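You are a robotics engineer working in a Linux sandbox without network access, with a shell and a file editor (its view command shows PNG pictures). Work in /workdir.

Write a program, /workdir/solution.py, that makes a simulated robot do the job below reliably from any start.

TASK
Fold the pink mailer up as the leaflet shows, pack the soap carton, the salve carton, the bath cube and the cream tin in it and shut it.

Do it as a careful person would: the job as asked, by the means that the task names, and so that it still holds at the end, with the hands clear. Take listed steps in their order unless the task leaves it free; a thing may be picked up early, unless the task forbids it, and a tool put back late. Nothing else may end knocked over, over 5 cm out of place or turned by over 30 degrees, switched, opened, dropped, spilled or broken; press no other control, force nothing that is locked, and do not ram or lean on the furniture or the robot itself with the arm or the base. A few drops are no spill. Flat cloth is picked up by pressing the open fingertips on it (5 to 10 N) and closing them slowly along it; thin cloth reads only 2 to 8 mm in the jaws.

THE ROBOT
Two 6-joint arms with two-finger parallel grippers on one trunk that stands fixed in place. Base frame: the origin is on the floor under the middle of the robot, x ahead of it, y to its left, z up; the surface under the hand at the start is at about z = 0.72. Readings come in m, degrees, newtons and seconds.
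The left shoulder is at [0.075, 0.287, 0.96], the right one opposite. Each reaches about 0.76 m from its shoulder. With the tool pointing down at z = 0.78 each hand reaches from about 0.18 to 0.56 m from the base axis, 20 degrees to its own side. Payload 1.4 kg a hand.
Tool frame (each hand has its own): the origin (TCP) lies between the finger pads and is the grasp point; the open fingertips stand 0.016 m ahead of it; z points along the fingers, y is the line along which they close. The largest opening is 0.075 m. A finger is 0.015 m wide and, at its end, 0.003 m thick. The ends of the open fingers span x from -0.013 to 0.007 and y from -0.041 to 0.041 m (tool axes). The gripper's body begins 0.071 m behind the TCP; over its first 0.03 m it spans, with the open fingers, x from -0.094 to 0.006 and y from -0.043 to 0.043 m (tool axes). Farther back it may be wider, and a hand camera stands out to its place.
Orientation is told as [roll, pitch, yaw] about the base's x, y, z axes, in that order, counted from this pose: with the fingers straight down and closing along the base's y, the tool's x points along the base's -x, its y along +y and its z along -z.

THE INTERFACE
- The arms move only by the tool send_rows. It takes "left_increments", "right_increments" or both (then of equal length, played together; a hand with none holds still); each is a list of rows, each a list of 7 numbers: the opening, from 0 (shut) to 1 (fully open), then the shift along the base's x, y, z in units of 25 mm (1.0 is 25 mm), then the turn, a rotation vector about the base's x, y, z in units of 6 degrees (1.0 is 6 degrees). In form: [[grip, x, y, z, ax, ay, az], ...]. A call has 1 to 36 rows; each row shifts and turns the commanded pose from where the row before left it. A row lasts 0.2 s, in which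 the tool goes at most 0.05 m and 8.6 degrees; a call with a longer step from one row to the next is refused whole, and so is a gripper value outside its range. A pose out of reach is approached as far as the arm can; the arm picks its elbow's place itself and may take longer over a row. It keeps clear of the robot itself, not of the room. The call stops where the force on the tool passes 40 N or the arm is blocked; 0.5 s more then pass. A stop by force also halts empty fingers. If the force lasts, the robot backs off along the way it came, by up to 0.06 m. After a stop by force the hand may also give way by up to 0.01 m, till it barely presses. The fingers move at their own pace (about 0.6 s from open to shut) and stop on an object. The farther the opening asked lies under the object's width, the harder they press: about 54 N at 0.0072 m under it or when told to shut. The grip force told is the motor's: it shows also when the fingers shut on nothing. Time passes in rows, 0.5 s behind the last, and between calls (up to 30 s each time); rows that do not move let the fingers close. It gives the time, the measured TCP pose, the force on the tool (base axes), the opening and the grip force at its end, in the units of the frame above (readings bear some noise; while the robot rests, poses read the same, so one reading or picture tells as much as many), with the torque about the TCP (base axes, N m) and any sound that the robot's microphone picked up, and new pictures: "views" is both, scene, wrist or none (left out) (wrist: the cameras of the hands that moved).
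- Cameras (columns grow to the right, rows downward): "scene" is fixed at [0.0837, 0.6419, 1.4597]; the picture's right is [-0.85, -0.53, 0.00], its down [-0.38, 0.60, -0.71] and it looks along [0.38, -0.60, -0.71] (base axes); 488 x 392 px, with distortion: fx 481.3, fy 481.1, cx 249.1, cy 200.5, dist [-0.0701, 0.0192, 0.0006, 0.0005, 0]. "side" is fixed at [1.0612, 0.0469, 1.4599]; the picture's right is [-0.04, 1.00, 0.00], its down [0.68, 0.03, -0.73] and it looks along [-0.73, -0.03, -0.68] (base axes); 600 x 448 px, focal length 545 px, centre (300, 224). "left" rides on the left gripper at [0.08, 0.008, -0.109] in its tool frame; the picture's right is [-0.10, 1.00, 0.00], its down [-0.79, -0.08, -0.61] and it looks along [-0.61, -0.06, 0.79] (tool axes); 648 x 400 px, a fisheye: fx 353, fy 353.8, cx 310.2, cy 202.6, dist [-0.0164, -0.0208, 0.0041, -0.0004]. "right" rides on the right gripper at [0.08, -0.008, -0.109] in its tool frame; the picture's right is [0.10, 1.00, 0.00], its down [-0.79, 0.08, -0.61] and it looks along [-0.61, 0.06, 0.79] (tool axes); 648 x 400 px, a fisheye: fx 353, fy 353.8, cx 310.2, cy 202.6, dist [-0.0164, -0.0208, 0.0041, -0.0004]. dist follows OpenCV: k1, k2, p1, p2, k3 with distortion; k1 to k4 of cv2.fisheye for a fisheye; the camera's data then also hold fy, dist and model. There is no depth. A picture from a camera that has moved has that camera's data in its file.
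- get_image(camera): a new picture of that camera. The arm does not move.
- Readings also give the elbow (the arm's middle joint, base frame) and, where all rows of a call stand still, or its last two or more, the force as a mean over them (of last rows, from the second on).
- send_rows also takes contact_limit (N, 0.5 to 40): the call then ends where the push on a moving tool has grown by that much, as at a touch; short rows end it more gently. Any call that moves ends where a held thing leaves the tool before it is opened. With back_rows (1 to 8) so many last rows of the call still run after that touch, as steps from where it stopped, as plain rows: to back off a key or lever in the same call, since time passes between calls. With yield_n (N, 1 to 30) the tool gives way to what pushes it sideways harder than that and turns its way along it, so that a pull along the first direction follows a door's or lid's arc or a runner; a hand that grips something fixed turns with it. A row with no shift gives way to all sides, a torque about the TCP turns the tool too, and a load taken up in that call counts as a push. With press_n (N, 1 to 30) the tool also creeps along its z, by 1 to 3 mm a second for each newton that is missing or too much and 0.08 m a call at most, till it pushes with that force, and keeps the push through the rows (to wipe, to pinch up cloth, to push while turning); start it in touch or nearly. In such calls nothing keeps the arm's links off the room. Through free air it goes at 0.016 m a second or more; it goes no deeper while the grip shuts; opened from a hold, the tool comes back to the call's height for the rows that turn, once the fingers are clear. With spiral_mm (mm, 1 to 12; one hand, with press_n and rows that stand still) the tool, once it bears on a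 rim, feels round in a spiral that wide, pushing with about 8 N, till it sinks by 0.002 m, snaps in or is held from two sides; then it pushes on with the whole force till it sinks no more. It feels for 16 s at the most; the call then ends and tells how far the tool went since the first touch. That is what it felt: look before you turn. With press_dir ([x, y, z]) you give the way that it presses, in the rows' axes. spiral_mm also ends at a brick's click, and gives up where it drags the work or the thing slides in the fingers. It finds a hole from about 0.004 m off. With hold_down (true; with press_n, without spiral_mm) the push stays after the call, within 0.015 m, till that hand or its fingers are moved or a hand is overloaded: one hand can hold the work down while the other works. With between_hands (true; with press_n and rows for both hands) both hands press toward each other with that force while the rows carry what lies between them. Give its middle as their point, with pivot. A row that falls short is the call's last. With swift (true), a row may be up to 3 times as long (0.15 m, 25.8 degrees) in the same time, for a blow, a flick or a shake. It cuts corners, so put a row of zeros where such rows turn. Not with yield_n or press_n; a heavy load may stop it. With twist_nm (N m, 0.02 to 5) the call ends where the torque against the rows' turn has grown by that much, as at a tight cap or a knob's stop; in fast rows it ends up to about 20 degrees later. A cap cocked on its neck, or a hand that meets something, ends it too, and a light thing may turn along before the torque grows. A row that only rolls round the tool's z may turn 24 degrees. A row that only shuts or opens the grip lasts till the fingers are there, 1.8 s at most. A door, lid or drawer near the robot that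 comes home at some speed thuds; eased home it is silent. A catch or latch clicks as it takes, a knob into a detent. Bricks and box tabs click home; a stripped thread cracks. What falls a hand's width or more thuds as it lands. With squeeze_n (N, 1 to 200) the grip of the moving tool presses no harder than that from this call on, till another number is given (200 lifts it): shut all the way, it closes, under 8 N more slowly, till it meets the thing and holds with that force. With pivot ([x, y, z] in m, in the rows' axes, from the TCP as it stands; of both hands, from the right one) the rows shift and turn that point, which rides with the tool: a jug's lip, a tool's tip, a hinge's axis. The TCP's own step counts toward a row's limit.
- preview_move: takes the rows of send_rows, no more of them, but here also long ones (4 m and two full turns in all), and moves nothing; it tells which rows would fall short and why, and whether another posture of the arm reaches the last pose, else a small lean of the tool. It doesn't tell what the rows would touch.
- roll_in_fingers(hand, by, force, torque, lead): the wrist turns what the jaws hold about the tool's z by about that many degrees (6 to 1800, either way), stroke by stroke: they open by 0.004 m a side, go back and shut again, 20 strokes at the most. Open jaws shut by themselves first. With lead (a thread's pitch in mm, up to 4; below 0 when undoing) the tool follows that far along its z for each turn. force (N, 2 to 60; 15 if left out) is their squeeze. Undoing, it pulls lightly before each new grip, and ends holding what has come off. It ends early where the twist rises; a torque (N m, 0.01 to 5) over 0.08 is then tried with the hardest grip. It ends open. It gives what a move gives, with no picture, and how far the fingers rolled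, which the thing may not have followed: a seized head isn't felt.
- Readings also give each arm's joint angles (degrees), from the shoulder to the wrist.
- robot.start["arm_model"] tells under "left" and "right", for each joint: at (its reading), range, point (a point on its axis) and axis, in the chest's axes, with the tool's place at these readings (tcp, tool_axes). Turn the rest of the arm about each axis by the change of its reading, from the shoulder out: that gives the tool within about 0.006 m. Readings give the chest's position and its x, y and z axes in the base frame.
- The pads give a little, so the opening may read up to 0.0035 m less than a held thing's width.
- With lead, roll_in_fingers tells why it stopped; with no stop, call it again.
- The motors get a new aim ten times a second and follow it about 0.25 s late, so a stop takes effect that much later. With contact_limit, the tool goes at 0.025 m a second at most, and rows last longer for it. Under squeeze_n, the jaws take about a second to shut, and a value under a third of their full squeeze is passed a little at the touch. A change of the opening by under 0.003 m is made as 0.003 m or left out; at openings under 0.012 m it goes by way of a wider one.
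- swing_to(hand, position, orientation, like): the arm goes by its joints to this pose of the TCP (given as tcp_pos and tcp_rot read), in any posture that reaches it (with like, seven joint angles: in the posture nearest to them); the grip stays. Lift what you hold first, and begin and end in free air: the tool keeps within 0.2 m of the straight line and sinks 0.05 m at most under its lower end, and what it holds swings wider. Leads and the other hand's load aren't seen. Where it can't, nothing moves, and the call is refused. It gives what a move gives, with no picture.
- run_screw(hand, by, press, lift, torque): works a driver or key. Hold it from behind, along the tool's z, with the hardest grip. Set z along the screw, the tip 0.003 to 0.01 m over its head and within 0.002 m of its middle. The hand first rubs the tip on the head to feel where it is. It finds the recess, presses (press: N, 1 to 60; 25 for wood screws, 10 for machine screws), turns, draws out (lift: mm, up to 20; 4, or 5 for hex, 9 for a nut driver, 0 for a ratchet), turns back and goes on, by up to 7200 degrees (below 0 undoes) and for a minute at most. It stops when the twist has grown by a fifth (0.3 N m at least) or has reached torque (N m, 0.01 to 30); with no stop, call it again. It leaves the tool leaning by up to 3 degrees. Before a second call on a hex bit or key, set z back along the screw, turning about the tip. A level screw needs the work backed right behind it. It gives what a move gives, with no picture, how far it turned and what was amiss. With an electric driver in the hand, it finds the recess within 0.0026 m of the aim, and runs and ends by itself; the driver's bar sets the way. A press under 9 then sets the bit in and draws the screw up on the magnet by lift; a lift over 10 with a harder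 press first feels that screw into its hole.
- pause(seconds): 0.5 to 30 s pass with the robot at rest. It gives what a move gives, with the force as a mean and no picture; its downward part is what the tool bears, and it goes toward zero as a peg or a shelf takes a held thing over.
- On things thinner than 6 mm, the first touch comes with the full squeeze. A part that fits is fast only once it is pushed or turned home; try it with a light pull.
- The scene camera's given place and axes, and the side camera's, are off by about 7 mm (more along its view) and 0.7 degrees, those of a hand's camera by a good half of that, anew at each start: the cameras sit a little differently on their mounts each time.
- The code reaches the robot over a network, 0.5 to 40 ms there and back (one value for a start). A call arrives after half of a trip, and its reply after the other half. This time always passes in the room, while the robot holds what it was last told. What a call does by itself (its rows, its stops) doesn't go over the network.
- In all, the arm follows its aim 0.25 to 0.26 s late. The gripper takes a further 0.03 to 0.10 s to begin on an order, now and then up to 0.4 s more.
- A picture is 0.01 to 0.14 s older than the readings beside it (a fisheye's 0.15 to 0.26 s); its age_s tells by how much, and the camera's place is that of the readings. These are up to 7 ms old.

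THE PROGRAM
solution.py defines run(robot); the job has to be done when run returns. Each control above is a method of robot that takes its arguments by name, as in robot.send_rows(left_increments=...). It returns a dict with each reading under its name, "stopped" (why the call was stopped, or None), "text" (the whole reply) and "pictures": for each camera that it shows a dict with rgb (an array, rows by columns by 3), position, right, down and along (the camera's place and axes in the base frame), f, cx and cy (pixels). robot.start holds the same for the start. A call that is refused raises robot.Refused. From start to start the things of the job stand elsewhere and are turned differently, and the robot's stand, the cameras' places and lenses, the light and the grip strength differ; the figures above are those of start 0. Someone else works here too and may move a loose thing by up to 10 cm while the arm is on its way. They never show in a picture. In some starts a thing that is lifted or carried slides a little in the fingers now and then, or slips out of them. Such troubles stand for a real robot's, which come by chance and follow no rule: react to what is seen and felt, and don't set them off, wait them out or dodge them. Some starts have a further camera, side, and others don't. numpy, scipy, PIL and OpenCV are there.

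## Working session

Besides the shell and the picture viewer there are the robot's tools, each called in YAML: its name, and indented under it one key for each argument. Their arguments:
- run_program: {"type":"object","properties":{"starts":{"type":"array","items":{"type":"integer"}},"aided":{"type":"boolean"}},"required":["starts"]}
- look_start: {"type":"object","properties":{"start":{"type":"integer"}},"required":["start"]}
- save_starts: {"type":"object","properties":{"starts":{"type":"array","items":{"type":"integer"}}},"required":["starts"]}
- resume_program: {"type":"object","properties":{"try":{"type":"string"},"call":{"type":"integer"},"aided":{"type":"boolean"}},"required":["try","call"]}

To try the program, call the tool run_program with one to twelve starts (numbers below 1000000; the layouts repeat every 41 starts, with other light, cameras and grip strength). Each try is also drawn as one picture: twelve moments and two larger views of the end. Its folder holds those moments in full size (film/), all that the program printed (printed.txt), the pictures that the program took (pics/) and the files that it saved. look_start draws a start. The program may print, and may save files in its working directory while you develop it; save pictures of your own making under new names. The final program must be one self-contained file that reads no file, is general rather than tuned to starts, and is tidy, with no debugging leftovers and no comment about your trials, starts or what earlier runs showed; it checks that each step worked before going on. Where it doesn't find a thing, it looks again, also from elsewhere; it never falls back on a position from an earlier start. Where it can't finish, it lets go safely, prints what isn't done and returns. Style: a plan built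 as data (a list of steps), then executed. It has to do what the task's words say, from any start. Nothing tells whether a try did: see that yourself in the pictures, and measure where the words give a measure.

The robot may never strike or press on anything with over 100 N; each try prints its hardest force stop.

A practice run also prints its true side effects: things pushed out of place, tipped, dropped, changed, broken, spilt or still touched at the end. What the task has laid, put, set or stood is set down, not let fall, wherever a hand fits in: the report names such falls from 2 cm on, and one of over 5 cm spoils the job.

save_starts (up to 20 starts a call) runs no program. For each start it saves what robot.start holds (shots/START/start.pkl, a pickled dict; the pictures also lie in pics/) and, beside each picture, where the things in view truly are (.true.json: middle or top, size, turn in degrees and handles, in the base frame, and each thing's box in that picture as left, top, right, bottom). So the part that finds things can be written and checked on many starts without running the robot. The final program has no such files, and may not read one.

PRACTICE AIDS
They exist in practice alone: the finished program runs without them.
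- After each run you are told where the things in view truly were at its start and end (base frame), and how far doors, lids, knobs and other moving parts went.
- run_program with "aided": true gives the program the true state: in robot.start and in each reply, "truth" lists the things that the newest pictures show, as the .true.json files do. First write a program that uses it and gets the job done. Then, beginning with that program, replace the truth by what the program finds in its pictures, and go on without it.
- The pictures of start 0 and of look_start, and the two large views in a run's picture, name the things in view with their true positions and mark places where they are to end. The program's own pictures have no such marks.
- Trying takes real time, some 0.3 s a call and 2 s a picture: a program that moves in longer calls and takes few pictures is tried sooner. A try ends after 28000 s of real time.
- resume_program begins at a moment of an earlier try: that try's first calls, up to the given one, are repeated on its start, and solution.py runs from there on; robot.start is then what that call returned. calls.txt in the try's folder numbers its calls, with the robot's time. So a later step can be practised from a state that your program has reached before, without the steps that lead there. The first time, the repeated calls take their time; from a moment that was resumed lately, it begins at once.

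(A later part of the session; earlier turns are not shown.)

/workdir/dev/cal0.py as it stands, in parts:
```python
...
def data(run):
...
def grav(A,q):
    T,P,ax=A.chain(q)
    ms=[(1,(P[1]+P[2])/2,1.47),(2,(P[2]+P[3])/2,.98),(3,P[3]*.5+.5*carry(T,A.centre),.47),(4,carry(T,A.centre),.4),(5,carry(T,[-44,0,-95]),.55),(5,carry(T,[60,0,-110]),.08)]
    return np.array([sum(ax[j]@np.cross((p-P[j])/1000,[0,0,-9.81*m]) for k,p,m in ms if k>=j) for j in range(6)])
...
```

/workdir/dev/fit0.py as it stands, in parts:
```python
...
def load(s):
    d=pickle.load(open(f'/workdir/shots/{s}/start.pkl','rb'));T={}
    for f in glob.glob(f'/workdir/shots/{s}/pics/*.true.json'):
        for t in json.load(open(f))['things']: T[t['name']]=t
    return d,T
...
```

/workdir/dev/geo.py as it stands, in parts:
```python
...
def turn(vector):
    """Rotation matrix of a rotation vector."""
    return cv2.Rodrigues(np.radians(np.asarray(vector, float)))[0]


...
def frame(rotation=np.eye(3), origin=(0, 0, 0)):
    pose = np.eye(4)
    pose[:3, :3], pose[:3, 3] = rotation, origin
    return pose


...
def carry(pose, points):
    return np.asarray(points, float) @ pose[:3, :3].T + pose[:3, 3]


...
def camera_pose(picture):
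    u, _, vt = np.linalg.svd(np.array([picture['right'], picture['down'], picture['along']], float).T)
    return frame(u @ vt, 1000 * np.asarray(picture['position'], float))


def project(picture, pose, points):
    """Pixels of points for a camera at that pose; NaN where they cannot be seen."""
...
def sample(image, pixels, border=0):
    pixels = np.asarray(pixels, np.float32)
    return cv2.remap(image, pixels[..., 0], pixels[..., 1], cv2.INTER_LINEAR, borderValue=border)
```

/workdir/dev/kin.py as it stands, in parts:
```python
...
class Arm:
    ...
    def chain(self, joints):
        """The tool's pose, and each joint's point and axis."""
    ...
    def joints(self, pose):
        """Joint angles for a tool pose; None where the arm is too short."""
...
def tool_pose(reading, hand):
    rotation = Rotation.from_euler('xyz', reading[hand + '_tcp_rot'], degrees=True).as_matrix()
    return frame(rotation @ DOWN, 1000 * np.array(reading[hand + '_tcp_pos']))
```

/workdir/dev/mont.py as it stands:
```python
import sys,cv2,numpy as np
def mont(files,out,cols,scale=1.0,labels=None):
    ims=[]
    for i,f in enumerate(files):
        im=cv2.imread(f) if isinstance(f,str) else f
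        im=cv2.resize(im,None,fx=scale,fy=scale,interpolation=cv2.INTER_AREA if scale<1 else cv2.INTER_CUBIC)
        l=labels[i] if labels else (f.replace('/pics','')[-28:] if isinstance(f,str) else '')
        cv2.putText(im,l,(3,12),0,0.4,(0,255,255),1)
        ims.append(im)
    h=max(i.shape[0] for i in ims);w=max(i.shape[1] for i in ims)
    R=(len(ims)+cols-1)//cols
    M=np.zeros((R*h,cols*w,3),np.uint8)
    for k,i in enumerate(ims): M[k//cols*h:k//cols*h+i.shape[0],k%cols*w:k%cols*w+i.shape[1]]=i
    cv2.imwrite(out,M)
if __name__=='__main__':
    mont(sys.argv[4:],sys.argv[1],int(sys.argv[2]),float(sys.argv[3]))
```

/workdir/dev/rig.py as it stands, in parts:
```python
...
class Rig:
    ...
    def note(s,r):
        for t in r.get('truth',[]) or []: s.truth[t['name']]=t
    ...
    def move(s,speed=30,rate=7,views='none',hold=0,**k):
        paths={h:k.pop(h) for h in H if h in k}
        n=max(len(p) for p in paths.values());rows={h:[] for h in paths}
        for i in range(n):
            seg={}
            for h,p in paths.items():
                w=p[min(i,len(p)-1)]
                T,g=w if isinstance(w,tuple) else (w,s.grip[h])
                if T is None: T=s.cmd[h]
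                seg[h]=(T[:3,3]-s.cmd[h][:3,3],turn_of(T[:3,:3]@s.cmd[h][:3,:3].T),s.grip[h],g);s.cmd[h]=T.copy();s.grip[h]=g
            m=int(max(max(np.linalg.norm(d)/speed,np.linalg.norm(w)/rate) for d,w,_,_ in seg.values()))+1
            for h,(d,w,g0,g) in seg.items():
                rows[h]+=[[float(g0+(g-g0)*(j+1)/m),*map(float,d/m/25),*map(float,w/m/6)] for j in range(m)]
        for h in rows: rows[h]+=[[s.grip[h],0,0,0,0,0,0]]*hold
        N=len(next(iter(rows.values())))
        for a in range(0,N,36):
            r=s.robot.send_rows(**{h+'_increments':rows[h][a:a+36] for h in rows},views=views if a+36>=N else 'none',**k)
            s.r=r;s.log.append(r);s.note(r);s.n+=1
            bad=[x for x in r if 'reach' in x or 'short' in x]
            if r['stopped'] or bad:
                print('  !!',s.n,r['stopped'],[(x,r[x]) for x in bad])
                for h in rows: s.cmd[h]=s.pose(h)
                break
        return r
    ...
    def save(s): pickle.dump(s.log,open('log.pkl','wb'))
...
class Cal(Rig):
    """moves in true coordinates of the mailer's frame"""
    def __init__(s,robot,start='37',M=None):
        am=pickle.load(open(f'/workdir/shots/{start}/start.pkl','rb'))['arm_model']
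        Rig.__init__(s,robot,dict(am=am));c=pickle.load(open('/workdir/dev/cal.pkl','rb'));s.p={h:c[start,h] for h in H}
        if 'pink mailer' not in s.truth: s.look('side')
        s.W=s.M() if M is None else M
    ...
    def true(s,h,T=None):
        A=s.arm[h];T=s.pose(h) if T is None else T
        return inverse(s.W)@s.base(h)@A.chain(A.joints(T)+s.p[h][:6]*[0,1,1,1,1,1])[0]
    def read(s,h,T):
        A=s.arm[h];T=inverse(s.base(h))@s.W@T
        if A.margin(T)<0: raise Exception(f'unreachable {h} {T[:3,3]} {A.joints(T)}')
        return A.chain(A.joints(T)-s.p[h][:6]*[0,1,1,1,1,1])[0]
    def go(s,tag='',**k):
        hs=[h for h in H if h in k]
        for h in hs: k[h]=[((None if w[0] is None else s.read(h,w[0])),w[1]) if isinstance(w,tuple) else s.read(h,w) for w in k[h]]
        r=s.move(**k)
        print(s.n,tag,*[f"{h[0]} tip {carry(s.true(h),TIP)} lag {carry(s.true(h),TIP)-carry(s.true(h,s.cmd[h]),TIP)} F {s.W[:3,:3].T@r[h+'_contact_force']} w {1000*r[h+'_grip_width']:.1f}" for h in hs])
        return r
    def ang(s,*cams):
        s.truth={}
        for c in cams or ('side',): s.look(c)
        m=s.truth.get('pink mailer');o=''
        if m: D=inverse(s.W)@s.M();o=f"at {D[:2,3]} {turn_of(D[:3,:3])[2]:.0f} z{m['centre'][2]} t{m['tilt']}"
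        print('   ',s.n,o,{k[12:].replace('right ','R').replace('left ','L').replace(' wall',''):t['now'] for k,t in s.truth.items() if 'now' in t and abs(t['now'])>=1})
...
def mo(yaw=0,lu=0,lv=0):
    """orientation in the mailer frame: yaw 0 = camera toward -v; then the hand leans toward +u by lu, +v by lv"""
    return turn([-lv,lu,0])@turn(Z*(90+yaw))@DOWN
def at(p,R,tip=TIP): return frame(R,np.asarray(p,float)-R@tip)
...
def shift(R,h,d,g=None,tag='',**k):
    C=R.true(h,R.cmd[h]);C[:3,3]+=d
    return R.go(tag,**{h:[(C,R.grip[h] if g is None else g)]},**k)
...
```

```bash
cd /workdir/dev; python3 - <<'E'
s=open('rig.py').read()
s=s.replace("s.r=r;s.log.append(r);s.note(r);s.n+=1\n","s.r=r;s.log.append(r);s.note(r);s.n+=1\n            if a+36>=N: r['cmds']={h:s.cmd[h].copy() for h in H}\n")
open('rig.py','w').write(s)
E
cat > ../solution.py <<'E'
import sys; sys.path.insert(0,'/workdir/dev')
from rig import *
def run(robot):
    R=Cal(robot);h='right'
    RL=mo(-90,-25)
    R.go(left=[(at([-60,0,20],RL),1)],hold=1)
    R.go('press',left=[at([-66,0,-26],RL)],speed=5,hold=2)
    def F(sg): return carry(R.true(h),[0,sg*R.r[h+'_grip_width']*500,16])
    RR,p,d,sg=(mo(0,14,0),np.array([225.,0,0]),-X,-1)
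    g=.4
    tip=np.array([0,sg*37.5*g,16])
    R.go(right=[(at(p+[0,0,70],RR,tip),g),at(p+[0,0,8],RR,tip)],hold=1)
    shift(R,h,[0,0,-13],speed=3,hold=2)
    shift(R,h,d*30,hold=1,speed=6);print('   finger',F(sg))
    shift(R,h,[3,0,30],hold=0,speed=15);print('   finger',F(sg));R.ang()
    for dd in ([-7,0,15],[-12,0,13],[-15,0,10],[-15,0,6]):
        shift(R,h,dd,hold=0,speed=15);print('   finger',F(sg));R.ang()
    shift(R,h,[40,0,30],hold=1,speed=8);R.ang()
    shift(R,h,[40,0,0],hold=1,speed=8);R.ang()
    R.save()
E
```

```text
(no output)
```

run_program:
  starts: [37]
  aided: true

```text
start 37: the program ran to its end; ended at 21 s after 19 calls; force stops 0; side effects: parcel is still touched; picture: runs/012_start37/film.png
truly, at the start (base frame, m): pink mailer middle [0.366, -0.018, 0.721], turned -85.0 degrees; soap carton middle [0.311, 0.261, 0.73], turned -88.0 degrees; pink mailer inside top [0.37, -0.017, 0.723], turned -85.0 degrees; salve carton middle [0.319, -0.34, 0.73], turned -75.0 degrees; bath cube middle [0.396, 0.298, 0.731], turned -88.0 degrees; cream tin middle [0.391, -0.326, 0.729], turned -92.0 degrees; pink mailer left outer wall middle [0.354, 0.109, 0.721], turned to -0.0 degrees (shut 90.0, open 0.0); pink mailer left wall top middle [0.351, 0.141, 0.721], turned to 0.0 degrees (shut 90.0, open 0.0); pink mailer left front ear middle [0.274, 0.092, 0.721], turned to -0.0 degrees (shut 90.0, open 0.0); pink mailer right inner wall middle [0.384, -0.209, 0.721], turned to 0.0 degrees (shut 90.0, open 0.0); pink mailer right wall top middle [0.381, -0.177, 0.721], turned to 0.0 degrees (shut 90.0, open 0.0); pink mailer left inner wall middle [0.348, 0.173, 0.721], turned to 0.0 degrees (shut 90.0, open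 0.0); pink mailer right front ear middle [0.296, -0.144, 0.721], turned to -0.0 degrees (shut 90.0, open 0.0); pink mailer right outer wall middle [0.378, -0.145, 0.721], turned to -0.0 degrees (shut 90.0, open 0.0); pink mailer left back ear middle [0.436, 0.108, 0.721], turned to 0.0 degrees (shut 90.0, open 0.0); pink mailer front wall middle [0.284, -0.026, 0.721], turned to 0.0 degrees (shut 90.0, open 0.0)
truly, at the end (base frame, m): pink mailer middle [0.366, -0.018, 0.721], turned -85.0 degrees; soap carton middle [0.311, 0.261, 0.73], turned -88.0 degrees; pink mailer inside top [0.37, -0.018, 0.723], turned -85.0 degrees; salve carton middle [0.319, -0.34, 0.73], turned -75.0 degrees; bath cube middle [0.396, 0.298, 0.731], turned -88.0 degrees; cream tin middle [0.391, -0.326, 0.729], turned -92.0 degrees; pink mailer left outer wall middle [0.354, 0.109, 0.721], turned to 0.0 degrees (shut 90.0, open 0.0); pink mailer left wall top middle [0.351, 0.141, 0.722], turned to -0.0 degrees (shut 90.0, open 0.0); pink mailer left back ear middle [0.436, 0.108, 0.721], turned to 0.0 degrees (shut 90.0, open 0.0); pink mailer left front ear middle [0.274, 0.092, 0.722], turned to 0.0 degrees (shut 90.0, open 0.0); pink mailer right inner wall middle [0.384, -0.206, 0.735], turned to -0.2 degrees (shut 90.0, open 0.0); pink mailer back wall middle [0.449, -0.01, 0.721], turned to 0.0 degrees (shut 90.0, open 0.0); pink mailer front wall middle [0.284, -0.026, 0.722], turned to 0.0 degrees (shut 90.0, open 0.0); pink mailer right wall top middle [0.382, -0.177, 0.723], turned to 21.8 degrees (shut 90.0, open 0.0); pink mailer left inner wall middle [0.348, 0.173, 0.722], turned to -0.0 degrees (shut 90.0, open 0.0); pink mailer right outer wall middle [0.378, -0.145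, 0.722], turned to 0.4 degrees (shut 90.0, open 0.0)
truly, parts that move: pink mailer left outer wall turns from 90 (shut) to 0 (open) degrees: -0 at the start, -0 to -0 on the way, 0 at the end; pink mailer left wall top turns from 90 (shut) to 0 (open) degrees: 0 at the start, 0 to 0 on the way, -0 at the end; pink mailer left front ear turns from 90 (shut) to 0 (open) degrees: -0 at the start, -0 to -0 on the way, 0 at the end; pink mailer right inner wall turns from 90 (shut) to 0 (open) degrees: 0 at the start, -0.2 to 15.1 on the way, -0.2 at the end; pink mailer right wall top turns from 90 (shut) to 0 (open) degrees: 0 at the start, 0 to 50.1 on the way, 21.8 at the end; pink mailer left inner wall turns from 90 (shut) to 0 (open) degrees: 0 at the start, 0 to 0 on the way, -0 at the end; pink mailer right front ear turns from 90 (shut) to 0 (open) degrees: -0 at the start, -0 to -0 on the way, -0 at the end; pink mailer right outer wall turns from 90 (shut) to 0 (open) degrees: -0 at the start, -0 to 7.2 on the way, 0.4 at the end
1  l tip [-59.3   1.3  24.6] lag [0.6 1.4 4.6] F [-0.5 -0.7  0.1] w 75.0
2 press l tip [-60.7   0.7   2.9] lag [ 5.3  0.8 28.9] F [-5.1 -5.2 19.8] w 75.0
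3  r tip [210.    3.8  16.8] lag [-0.6  3.8  4.6] F [-0.2 -0.9  1.9] w 30.2
4  r tip [209.9   3.9   4.2] lag [-0.7  3.9  5. ] F [-0.2 -0.1  2.8] w 30.2
5  r tip [206.7   3.8   2.9] lag [26.1  3.8  3.7] F [5.8 0.3 4.3] w 30.6
   finger [221.6   3.8  -0.2]
6  r tip [200.9   2.8  22. ] lag [17.4  2.8 -7.3] F [ 2.9  0.4 -0.9] w 30.3
   finger [215.7   2.8  18.7]
    7 at [0. 0.] 0 z0.721 t0 {'Rinner': 3.1, 'Rwall top': 3.5, 'Router': 5.4}
8  r tip [195.4   3.2  37.3] lag [18.9  3.2 -7. ] F [ 5.   0.9 -1.2] w 30.6
   finger [210.3   3.3  33.9]
    9 at [0. 0.] 0 z0.721 t0 {'Rinner': 9.0, 'Rwall top': 9.5, 'Router': 7.2}
10  r tip [185.5   3.6  52. ] lag [21.   3.6 -5.2] F [4.5 0.1 0.7] w 30.6
   finger [200.5   3.7  48.8]
    11 at [0. 0.] 0 z0.721 t0 {'Rinner': 14.9, 'Rwall top': 21.5, 'Router': 6.7}
12  r tip [166.4   3.7  61.8] lag [16.9  3.7 -5.5] F [2.7 0.5 0.1] w 30.3
   finger [181.2   3.7  58.5]
    13 at [0. 0.] 0 z0.721 t0 {'Rinner': 15.1, 'Rwall top': 50.1, 'Router': 1.2}
14  r tip [138.9  -3.6  67.2] lag [ 4.5 -3.6 -6.1] F [-1. -0. -1.] w 30.2
   finger [153.5  -3.6  63.3]
    15 at [0. 0.] 0 z0.721 t0 {'Rwall top': 21.8}
16  r tip [173.8  -4.4  97.2] lag [-0.6 -4.4 -6.1] F [-0.3  0.5 -1.3] w 30.2
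    17 at [0. 0.] 0 z0.721 t0 {'Rwall top': 21.8}
18  r tip [213.7  -3.6  99.1] lag [-0.8 -3.6 -4.3] F [-0.8  0.9 -1.1] w 30.2
    19 at [0. 0.] 0 z0.721 t0 {'Rwall top': 21.8}
```

```bash
cd /workdir/dev; cat >> rig.py <<'E'
def resume(robot,prev,call):
    L=pickle.load(open(f'/workdir/runs/{prev}/log.pkl','rb'))
    R=Cal(robot,M=[r['W'] for r in L[:call+1] if 'W' in r][-1] if any('W' in r for r in L[:call+1]) else frame(turn(Z*-85),[366,-18,720]))
    R.log=L[:call+1];R.n=call
    R.cmd={h:T.copy() for h,T in [r['cmds'] for r in R.log if 'cmds' in r][-1].items()}
    return R
E
sed -i "s/        if 'pink mailer' not in s.truth: s.look('side')/        if M is None and 'pink mailer' not in s.truth: s.look('side')/" rig.py
cat > ../solution.py <<'E'
import sys; sys.path.insert(0,'/workdir/dev')
from rig import *
def run(robot):
    R=resume(robot,'012_start37',19);h='right'
    RR=mo(0,60,0)
    def P(a,r): return [98.3+r*math.cos(np.radians(a)),0,r*math.sin(np.radians(a))]
    R.go(right=[(at([240,0,60],RR),0),at([235,0,10],RR),at([192,0,8],RR)],hold=1);R.ang()
    R.go(right=[at([185,0,35],RR)],speed=8,hold=1);R.ang()
    R.go(right=[at([165,0,45],RR),at(P(40,50),RR)],speed=8,hold=1);R.ang()
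    R.go(right=[at([175,0,25],RR)],speed=8,hold=1);R.ang()
    for a in (75,100,125):
        R.go(right=[at(P(b,48),RR) for b in range(30,a+1,10)]+[at(P(a,48),RR)],speed=8,hold=1);R.ang()
        R.go(right=[at(P(b,48),RR) for b in range(a,25,-10)]+[at([170,0,25],RR)],speed=8,hold=1);R.ang()
    R.move(right=[R.cmd[h]],hold=35);R.move(right=[R.cmd[h]],hold=35);R.ang()
    R.save()
E
```

```text
(no output)
```

resume_program:
  try: "runs/012_start37"
  call: 19
  aided: true

```text
start 37: the program ran to its end; ended at 72 s after 23 calls; force stops 0; side effects: parcel is still touched; picture: runs/013_start37/film.png
truly, at the start (base frame, m): pink mailer middle [0.366, -0.018, 0.721], turned -85.0 degrees; soap carton middle [0.311, 0.261, 0.73], turned -88.0 degrees; pink mailer inside top [0.37, -0.017, 0.723], turned -85.0 degrees; salve carton middle [0.319, -0.34, 0.73], turned -75.0 degrees; bath cube middle [0.396, 0.298, 0.731], turned -88.0 degrees; cream tin middle [0.391, -0.326, 0.729], turned -92.0 degrees; pink mailer left outer wall middle [0.354, 0.109, 0.721], turned to -0.0 degrees (shut 90.0, open 0.0); pink mailer left wall top middle [0.351, 0.141, 0.721], turned to 0.0 degrees (shut 90.0, open 0.0); pink mailer left front ear middle [0.274, 0.092, 0.721], turned to -0.0 degrees (shut 90.0, open 0.0); pink mailer right inner wall middle [0.384, -0.209, 0.721], turned to 0.0 degrees (shut 90.0, open 0.0); pink mailer right wall top middle [0.381, -0.177, 0.721], turned to 0.0 degrees (shut 90.0, open 0.0); pink mailer left inner wall middle [0.348, 0.173, 0.721], turned to 0.0 degrees (shut 90.0, open 0.0); pink mailer right front ear middle [0.296, -0.144, 0.721], turned to -0.0 degrees (shut 90.0, open 0.0); pink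 mailer right outer wall middle [0.378, -0.145, 0.721], turned to -0.0 degrees (shut 90.0, open 0.0); pink mailer left back ear middle [0.436, 0.108, 0.721], turned to 0.0 degrees (shut 90.0, open 0.0); pink mailer front wall middle [0.284, -0.026, 0.721], turned to 0.0 degrees (shut 90.0, open 0.0)
truly, at the end (base frame, m): pink mailer middle [0.367, -0.018, 0.721], turned -84.0 degrees; soap carton middle [0.311, 0.261, 0.73], turned -88.0 degrees; pink mailer inside top [0.371, -0.018, 0.723], turned -84.0 degrees; salve carton middle [0.319, -0.34, 0.73], turned -75.0 degrees; bath cube middle [0.396, 0.298, 0.731], turned -88.0 degrees; cream tin middle [0.385, -0.292, 0.729], turned -93.0 degrees; pink mailer right wall top middle [0.379, -0.142, 0.777], turned to 22.8 degrees (shut 90.0, open 0.0); pink mailer left outer wall middle [0.355, 0.109, 0.722], turned to 0.0 degrees (shut 90.0, open 0.0); pink mailer right outer wall middle [0.378, -0.129, 0.748], turned to 63.4 degrees (shut 90.0, open 0.0); pink mailer right inner wall middle [0.379, -0.143, 0.809], turned to 2.2 degrees (shut 90.0, open 0.0); pink mailer left wall top middle [0.352, 0.141, 0.722], turned to -0.0 degrees (shut 90.0, open 0.0); pink mailer left back ear middle [0.437, 0.108, 0.722], turned to 0.0 degrees (shut 90.0, open 0.0); pink mailer left front ear middle [0.275, 0.092, 0.722], turned to 0.0 degrees (shut 90.0, open 0.0); pink mailer back wall middle [0.45, -0.01, 0.722], turned to 0.0 degrees (shut 90.0, open 0.0); pink mailer right back ear middle [0.46, -0.128, 0.722], turned to 0.0 degrees (shut 90.0, open 0.0); pink mailer front wall middle [0.285, -0.026, 0.722], turned to 0.0 degrees (shut 90.0, open 0.0)
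truly, parts that move: pink mailer left outer wall turns from 90 (shut) to 0 (open) degrees: -0 at the start, -0 to -0 on the way, 0 at the end; pink mailer left wall top turns from 90 (shut) to 0 (open) degrees: 0 at the start, 0 to 0 on the way, -0 at the end; pink mailer left front ear turns from 90 (shut) to 0 (open) degrees: -0 at the start, -0 to -0 on the way, 0 at the end; pink mailer right inner wall turns from 90 (shut) to 0 (open) degrees: 0 at the start, -0.2 to 15.1 on the way, 2.2 at the end; pink mailer right wall top turns from 90 (shut) to 0 (open) degrees: 0 at the start, 0 to 50.1 on the way, 22.8 at the end; pink mailer left inner wall turns from 90 (shut) to 0 (open) degrees: 0 at the start, 0 to 0 on the way, -0 at the end; pink mailer right front ear turns from 90 (shut) to 0 (open) degrees: -0 at the start, -0 to -0 on the way, 0 at the end; pink mailer right outer wall turns from 90 (shut) to 0 (open) degrees: -0 at the start, -0 to 124.4 on the way, 63.4 at the end
20  r tip [194.7  -1.4  13.5] lag [ 2.8 -1.4  5.5] F [3.  2.1 1.3] w 0.0
    21 at [0. 0.] 0 z0.721 t0 {'Rinner': 2.0, 'Rwall top': 23.5, 'Router': 1.2}
22  r tip [188.1  -0.9  28.6] lag [ 3.2 -0.9 -6.3] F [ 2.2  1.9 -0.9] w 0.0
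    23 at [0. 0.] 0 z0.721 t0 {'Rinner': 3.9, 'Rwall top': 29.9, 'Router': 5.0}
24  r tip [155.5   1.5  25.6] lag [19.   1.5 -6.5] F [11.2  1.5  1.7] w 0.0
    25 at [0.1 1. ] 0 z0.721 t0 {'Rinner': 2.5, 'Rwall top': 36.9, 'Router': 20.0}
26  r tip [174.7  -0.8  25. ] lag [-0.2 -0.7  0.1] F [-1.4 -1.7  0.6] w 0.0
    27 at [0.1 1. ] 0 z0.721 t0 {'Rinner': 3.6, 'Rwall top': 28.7, 'Router': 11.8}
28  r tip [118.3   0.   35.8] lag [  7.7   0.  -10.6] F [ 3.1  1.9 -2.2] w 0.0
    29 at [0.1 1. ] 0 z0.721 t0 {'Rwall top': 22.9, 'Router': 61.3, 'Rinner': 2.2}
30  r tip [168.3   0.3  28.2] lag [-1.7  0.4  3.3] F [-2.8 -1.9  1.5] w 0.0
    31 at [0.1 1. ] 0 z0.721 t0 {'Rinner': 2.2, 'Rwall top': 22.8, 'Router': 28.5}
32  r tip [95.  -0.1 40.7] lag [ 5.1 -0.1 -6.5] F [ 2.8  1.7 -1.1] w 0.0
    33 at [0.1 1. ] 1 z0.721 t0 {'Router': 96.1, 'Rwall top': 22.8, 'Rinner': 2.2}
34  r tip [167.4   1.2  29.3] lag [-2.6  1.2  4.3] F [-1.8 -1.9  1.1] w 0.0
    35 at [0.1 1. ] 1 z0.721 t0 {'Rwall top': 22.8, 'Rinner': 2.2, 'Router': 47.6}
36  r tip [74.1  1.2 38.3] lag [ 3.4  1.2 -1. ] F [ 1.6 -0.  -0.2] w 0.0
    37 at [0.1 1. ] 1 z0.721 t0 {'Router': 124.4, 'Rwall top': 22.8, 'Rinner': 2.2}
38  r tip [167.5   1.6  29. ] lag [-2.4  1.6  4. ] F [-1.4 -2.2  1.3] w 0.0
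    39 at [0.1 1. ] 1 z0.721 t0 {'Rwall top': 22.8, 'Router': 63.4, 'Rinner': 2.2}
    42 at [0.1 1. ] 1 z0.721 t0 {'Rwall top': 22.8, 'Router': 63.4, 'Rinner': 2.2}
```

```bash
cd /workdir/dev; cat > /tmp/t.py <<'E'
import sys; sys.path.insert(0,'/workdir/dev')
from fit0 import *
from mont import mont
ims=[];S=[24,14,28,35,30,31,9,7,13,15,12,39]
for s in S:
    d,T=load(s);p=d['pictures']['side']
    Yy,Xx=np.meshgrid(np.arange(600,-600,-2.5),np.arange(900,50,-2.5))
    im=sample(p['rgb'],project(p,camera_pose(p),np.stack([Xx,Yy,0*Xx+720],-1)))[...,::-1].copy()
    for x in range(100,900,100):
        for y in range(-500,600,100): cv2.circle(im,(int((600-y)/2.5),int((900-x)/2.5)),3 if (x,y)==(400,0) else 1,(0,0,255),-1)
    ims.append(im)
mont(ims,'/tmp/a.png',4,labels=[str(s) for s in S])
E
python3 /tmp/t.py
cat > /tmp/t2.py <<'E'
import sys; sys.path.insert(0,'/workdir/dev')
from cal0 import *
for run in ('004_start37','004_start36'):
    am,M,D=data('/workdir/runs/'+run)
    for h in H:
        A=Arm(am[h],np.array([0,0,.96]));d=[x for x in D if x['h']==h]
        lag=np.array([A.joints(x['cmd'])-A.joints(x['T']) for x in d]);dq=np.array([A.joints(x['T'])-x['qp'][A.moving] for x in d]);g=np.array([grav(A,A.joints(x['T'])) for x in d])
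        o=[]
        for j in range(6):
            k=abs(dq[:,j])>6;B=np.c_[np.sign(dq[k,j]),np.ones(k.sum())];c=np.linalg.lstsq(B,lag[k,j],rcond=None)[0];o.append([*c,np.std(lag[k,j]-B@c)])
        print(run,h,*np.array(o).T)
L=pickle.load(open('/workdir/runs/013_start37/log.pkl','rb'));am=pickle.load(open('/workdir/shots/37/start.pkl','rb'))['arm_model']
for h in H:
    A=Arm(am[h],np.array([0,0,.96]));tau=[];lag=[]
    for r in L:
        if 'cmds' in r:
            T=tool_pose(r,h);q=A.joints(T);_,P,ax=A.chain(q)
            tau.append([ax[j]@(np.cross((T[:3,3]-P[j])/1000,r[h+'_contact_force'])+r[h+'_wrist_torque']) for j in range(6)]);lag.append(np.radians(q-A.joints(r['cmds'][h])))
    tau=np.array(tau);lag=np.array(lag);print(h,(tau*lag).sum(0)/(lag*lag).sum(0),np.degrees(lag[-1]),tau[-1])
E
python3 /tmp/t2.py
```

```text
004_start37 left [0.23 0.59 0.31 0.21 0.31 0.33] [ 0.17  0.07  0.32 -0.37 -0.01  0.21] [0.13 0.24 0.46 0.38 0.13 0.17]
004_start37 right [0.21 0.65 0.37 0.21 0.37 0.31] [ 0.03 -0.18  0.02  0.11  0.04 -0.16] [0.13 0.24 0.29 0.37 0.15 0.18]
004_start36 left [0.23 0.64 0.43 0.17 0.33 0.34] [ 0.09 -0.03  0.28 -0.24  0.03  0.06] [0.1  0.3  0.39 0.38 0.18 0.17]
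004_start36 right [0.1  0.6  0.42 0.19 0.39 0.3 ] [ 0.05  0.01 -0.15  0.08 -0.03  0.08] [0.12 0.46 0.45 0.31 0.17 0.11]
left [ 72.79  71.82 100.57  10.79  17.05  13.88] [-0.06 -4.56 -0.69  4.43 -1.25  0.66] [-0.05 -5.95 -1.31  0.7  -0.34  0.16]
right [75.33 10.46 50.7  -4.55 12.75  8.88] [ 0.23 -0.73  0.42 -0.57 -0.41  0.66] [ 0.32 -0.06  0.27  0.24 -0.15  0.06]
```

View /tmp/a.png

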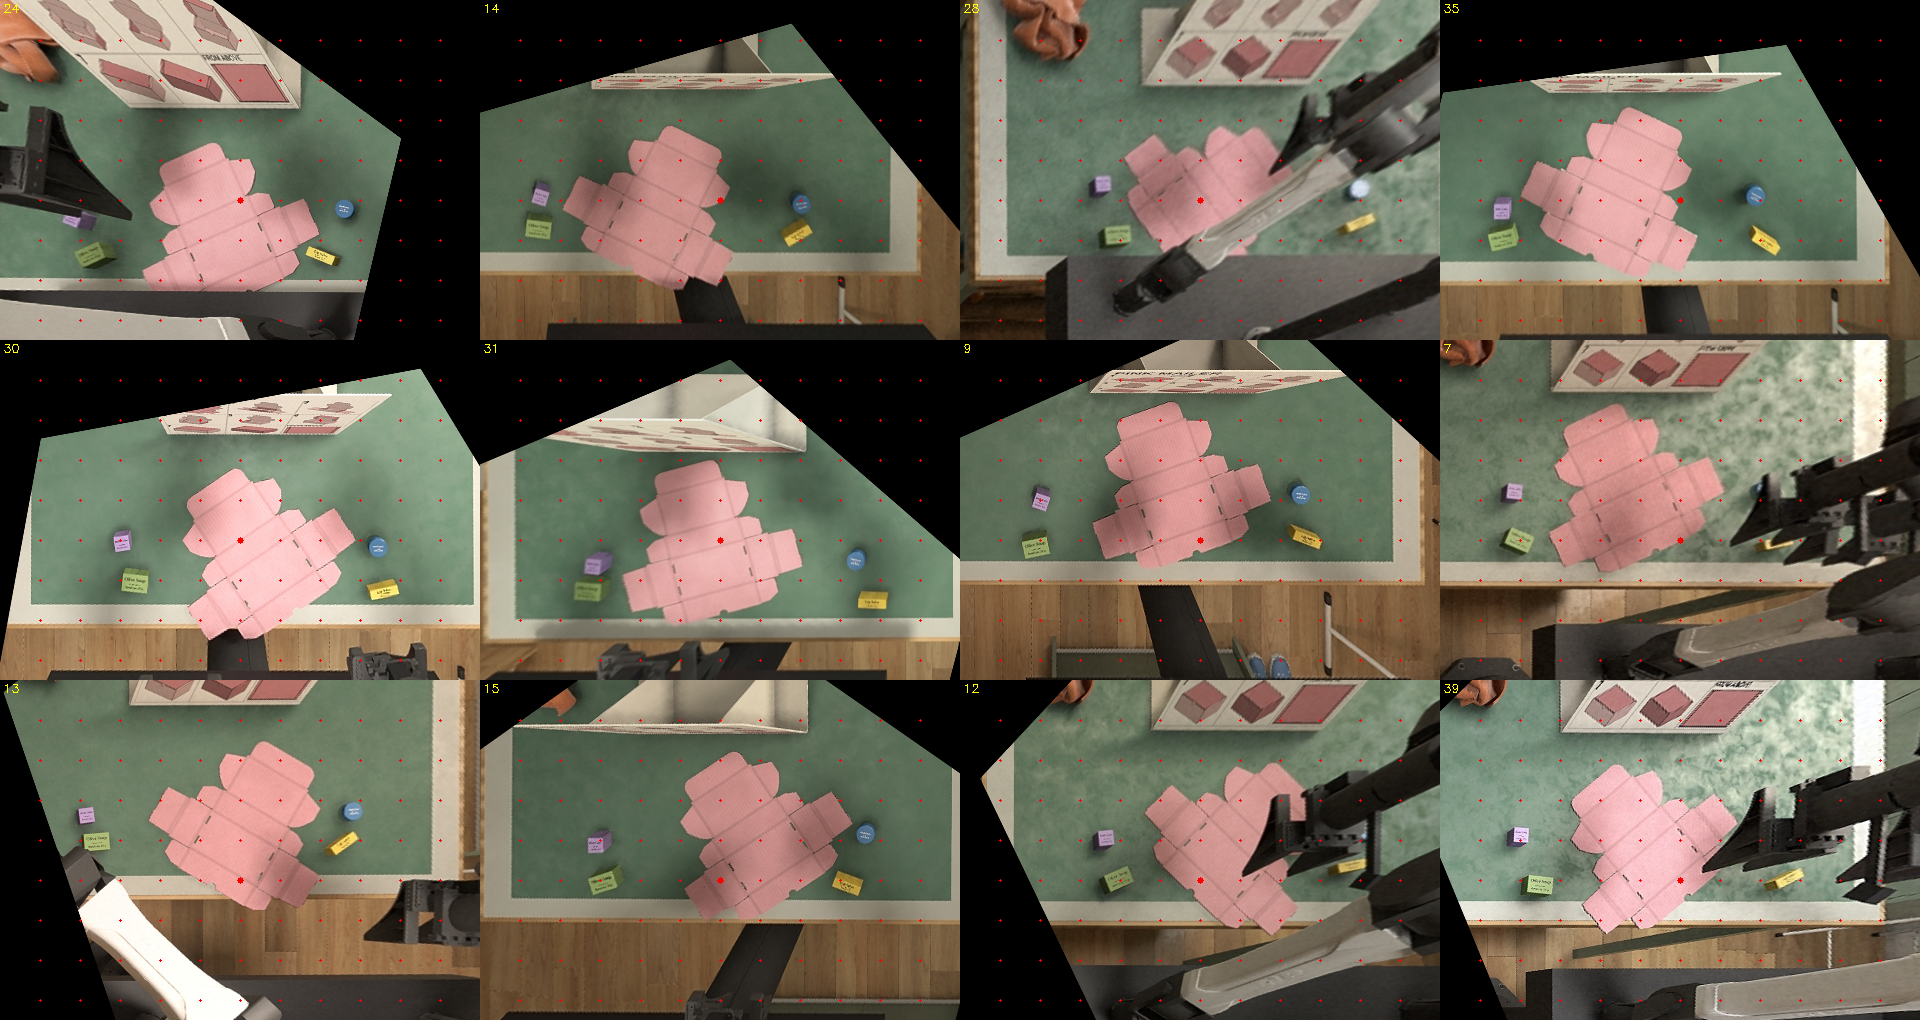

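```bash
cd /workdir; ls; ls dev runs; wc -l dev/*.py solution.py
```

```text
dev
pics
runs
shots
solution.py
start0
dev:
__pycache__
cal.pkl
cal0.py
cal1.py
cam.py
fit0.py
geo.py
kin.py
ls.py
model.py
mont.py
parts.py
rig.py

runs:
003_start4
004_start36
004_start37
005_start37
006_start37
007_start37
008_start37
009_start37
010_start37
011_start37
012_start37
013_start37
   38 dev/cal0.py
   24 dev/cal1.py
   31 dev/cam.py
   68 dev/fit0.py
  102 dev/geo.py
   67 dev/kin.py
   11 dev/ls.py
   79 dev/model.py
   16 dev/mont.py
   17 dev/parts.py
  108 dev/rig.py
   15 solution.py
  576 total
```

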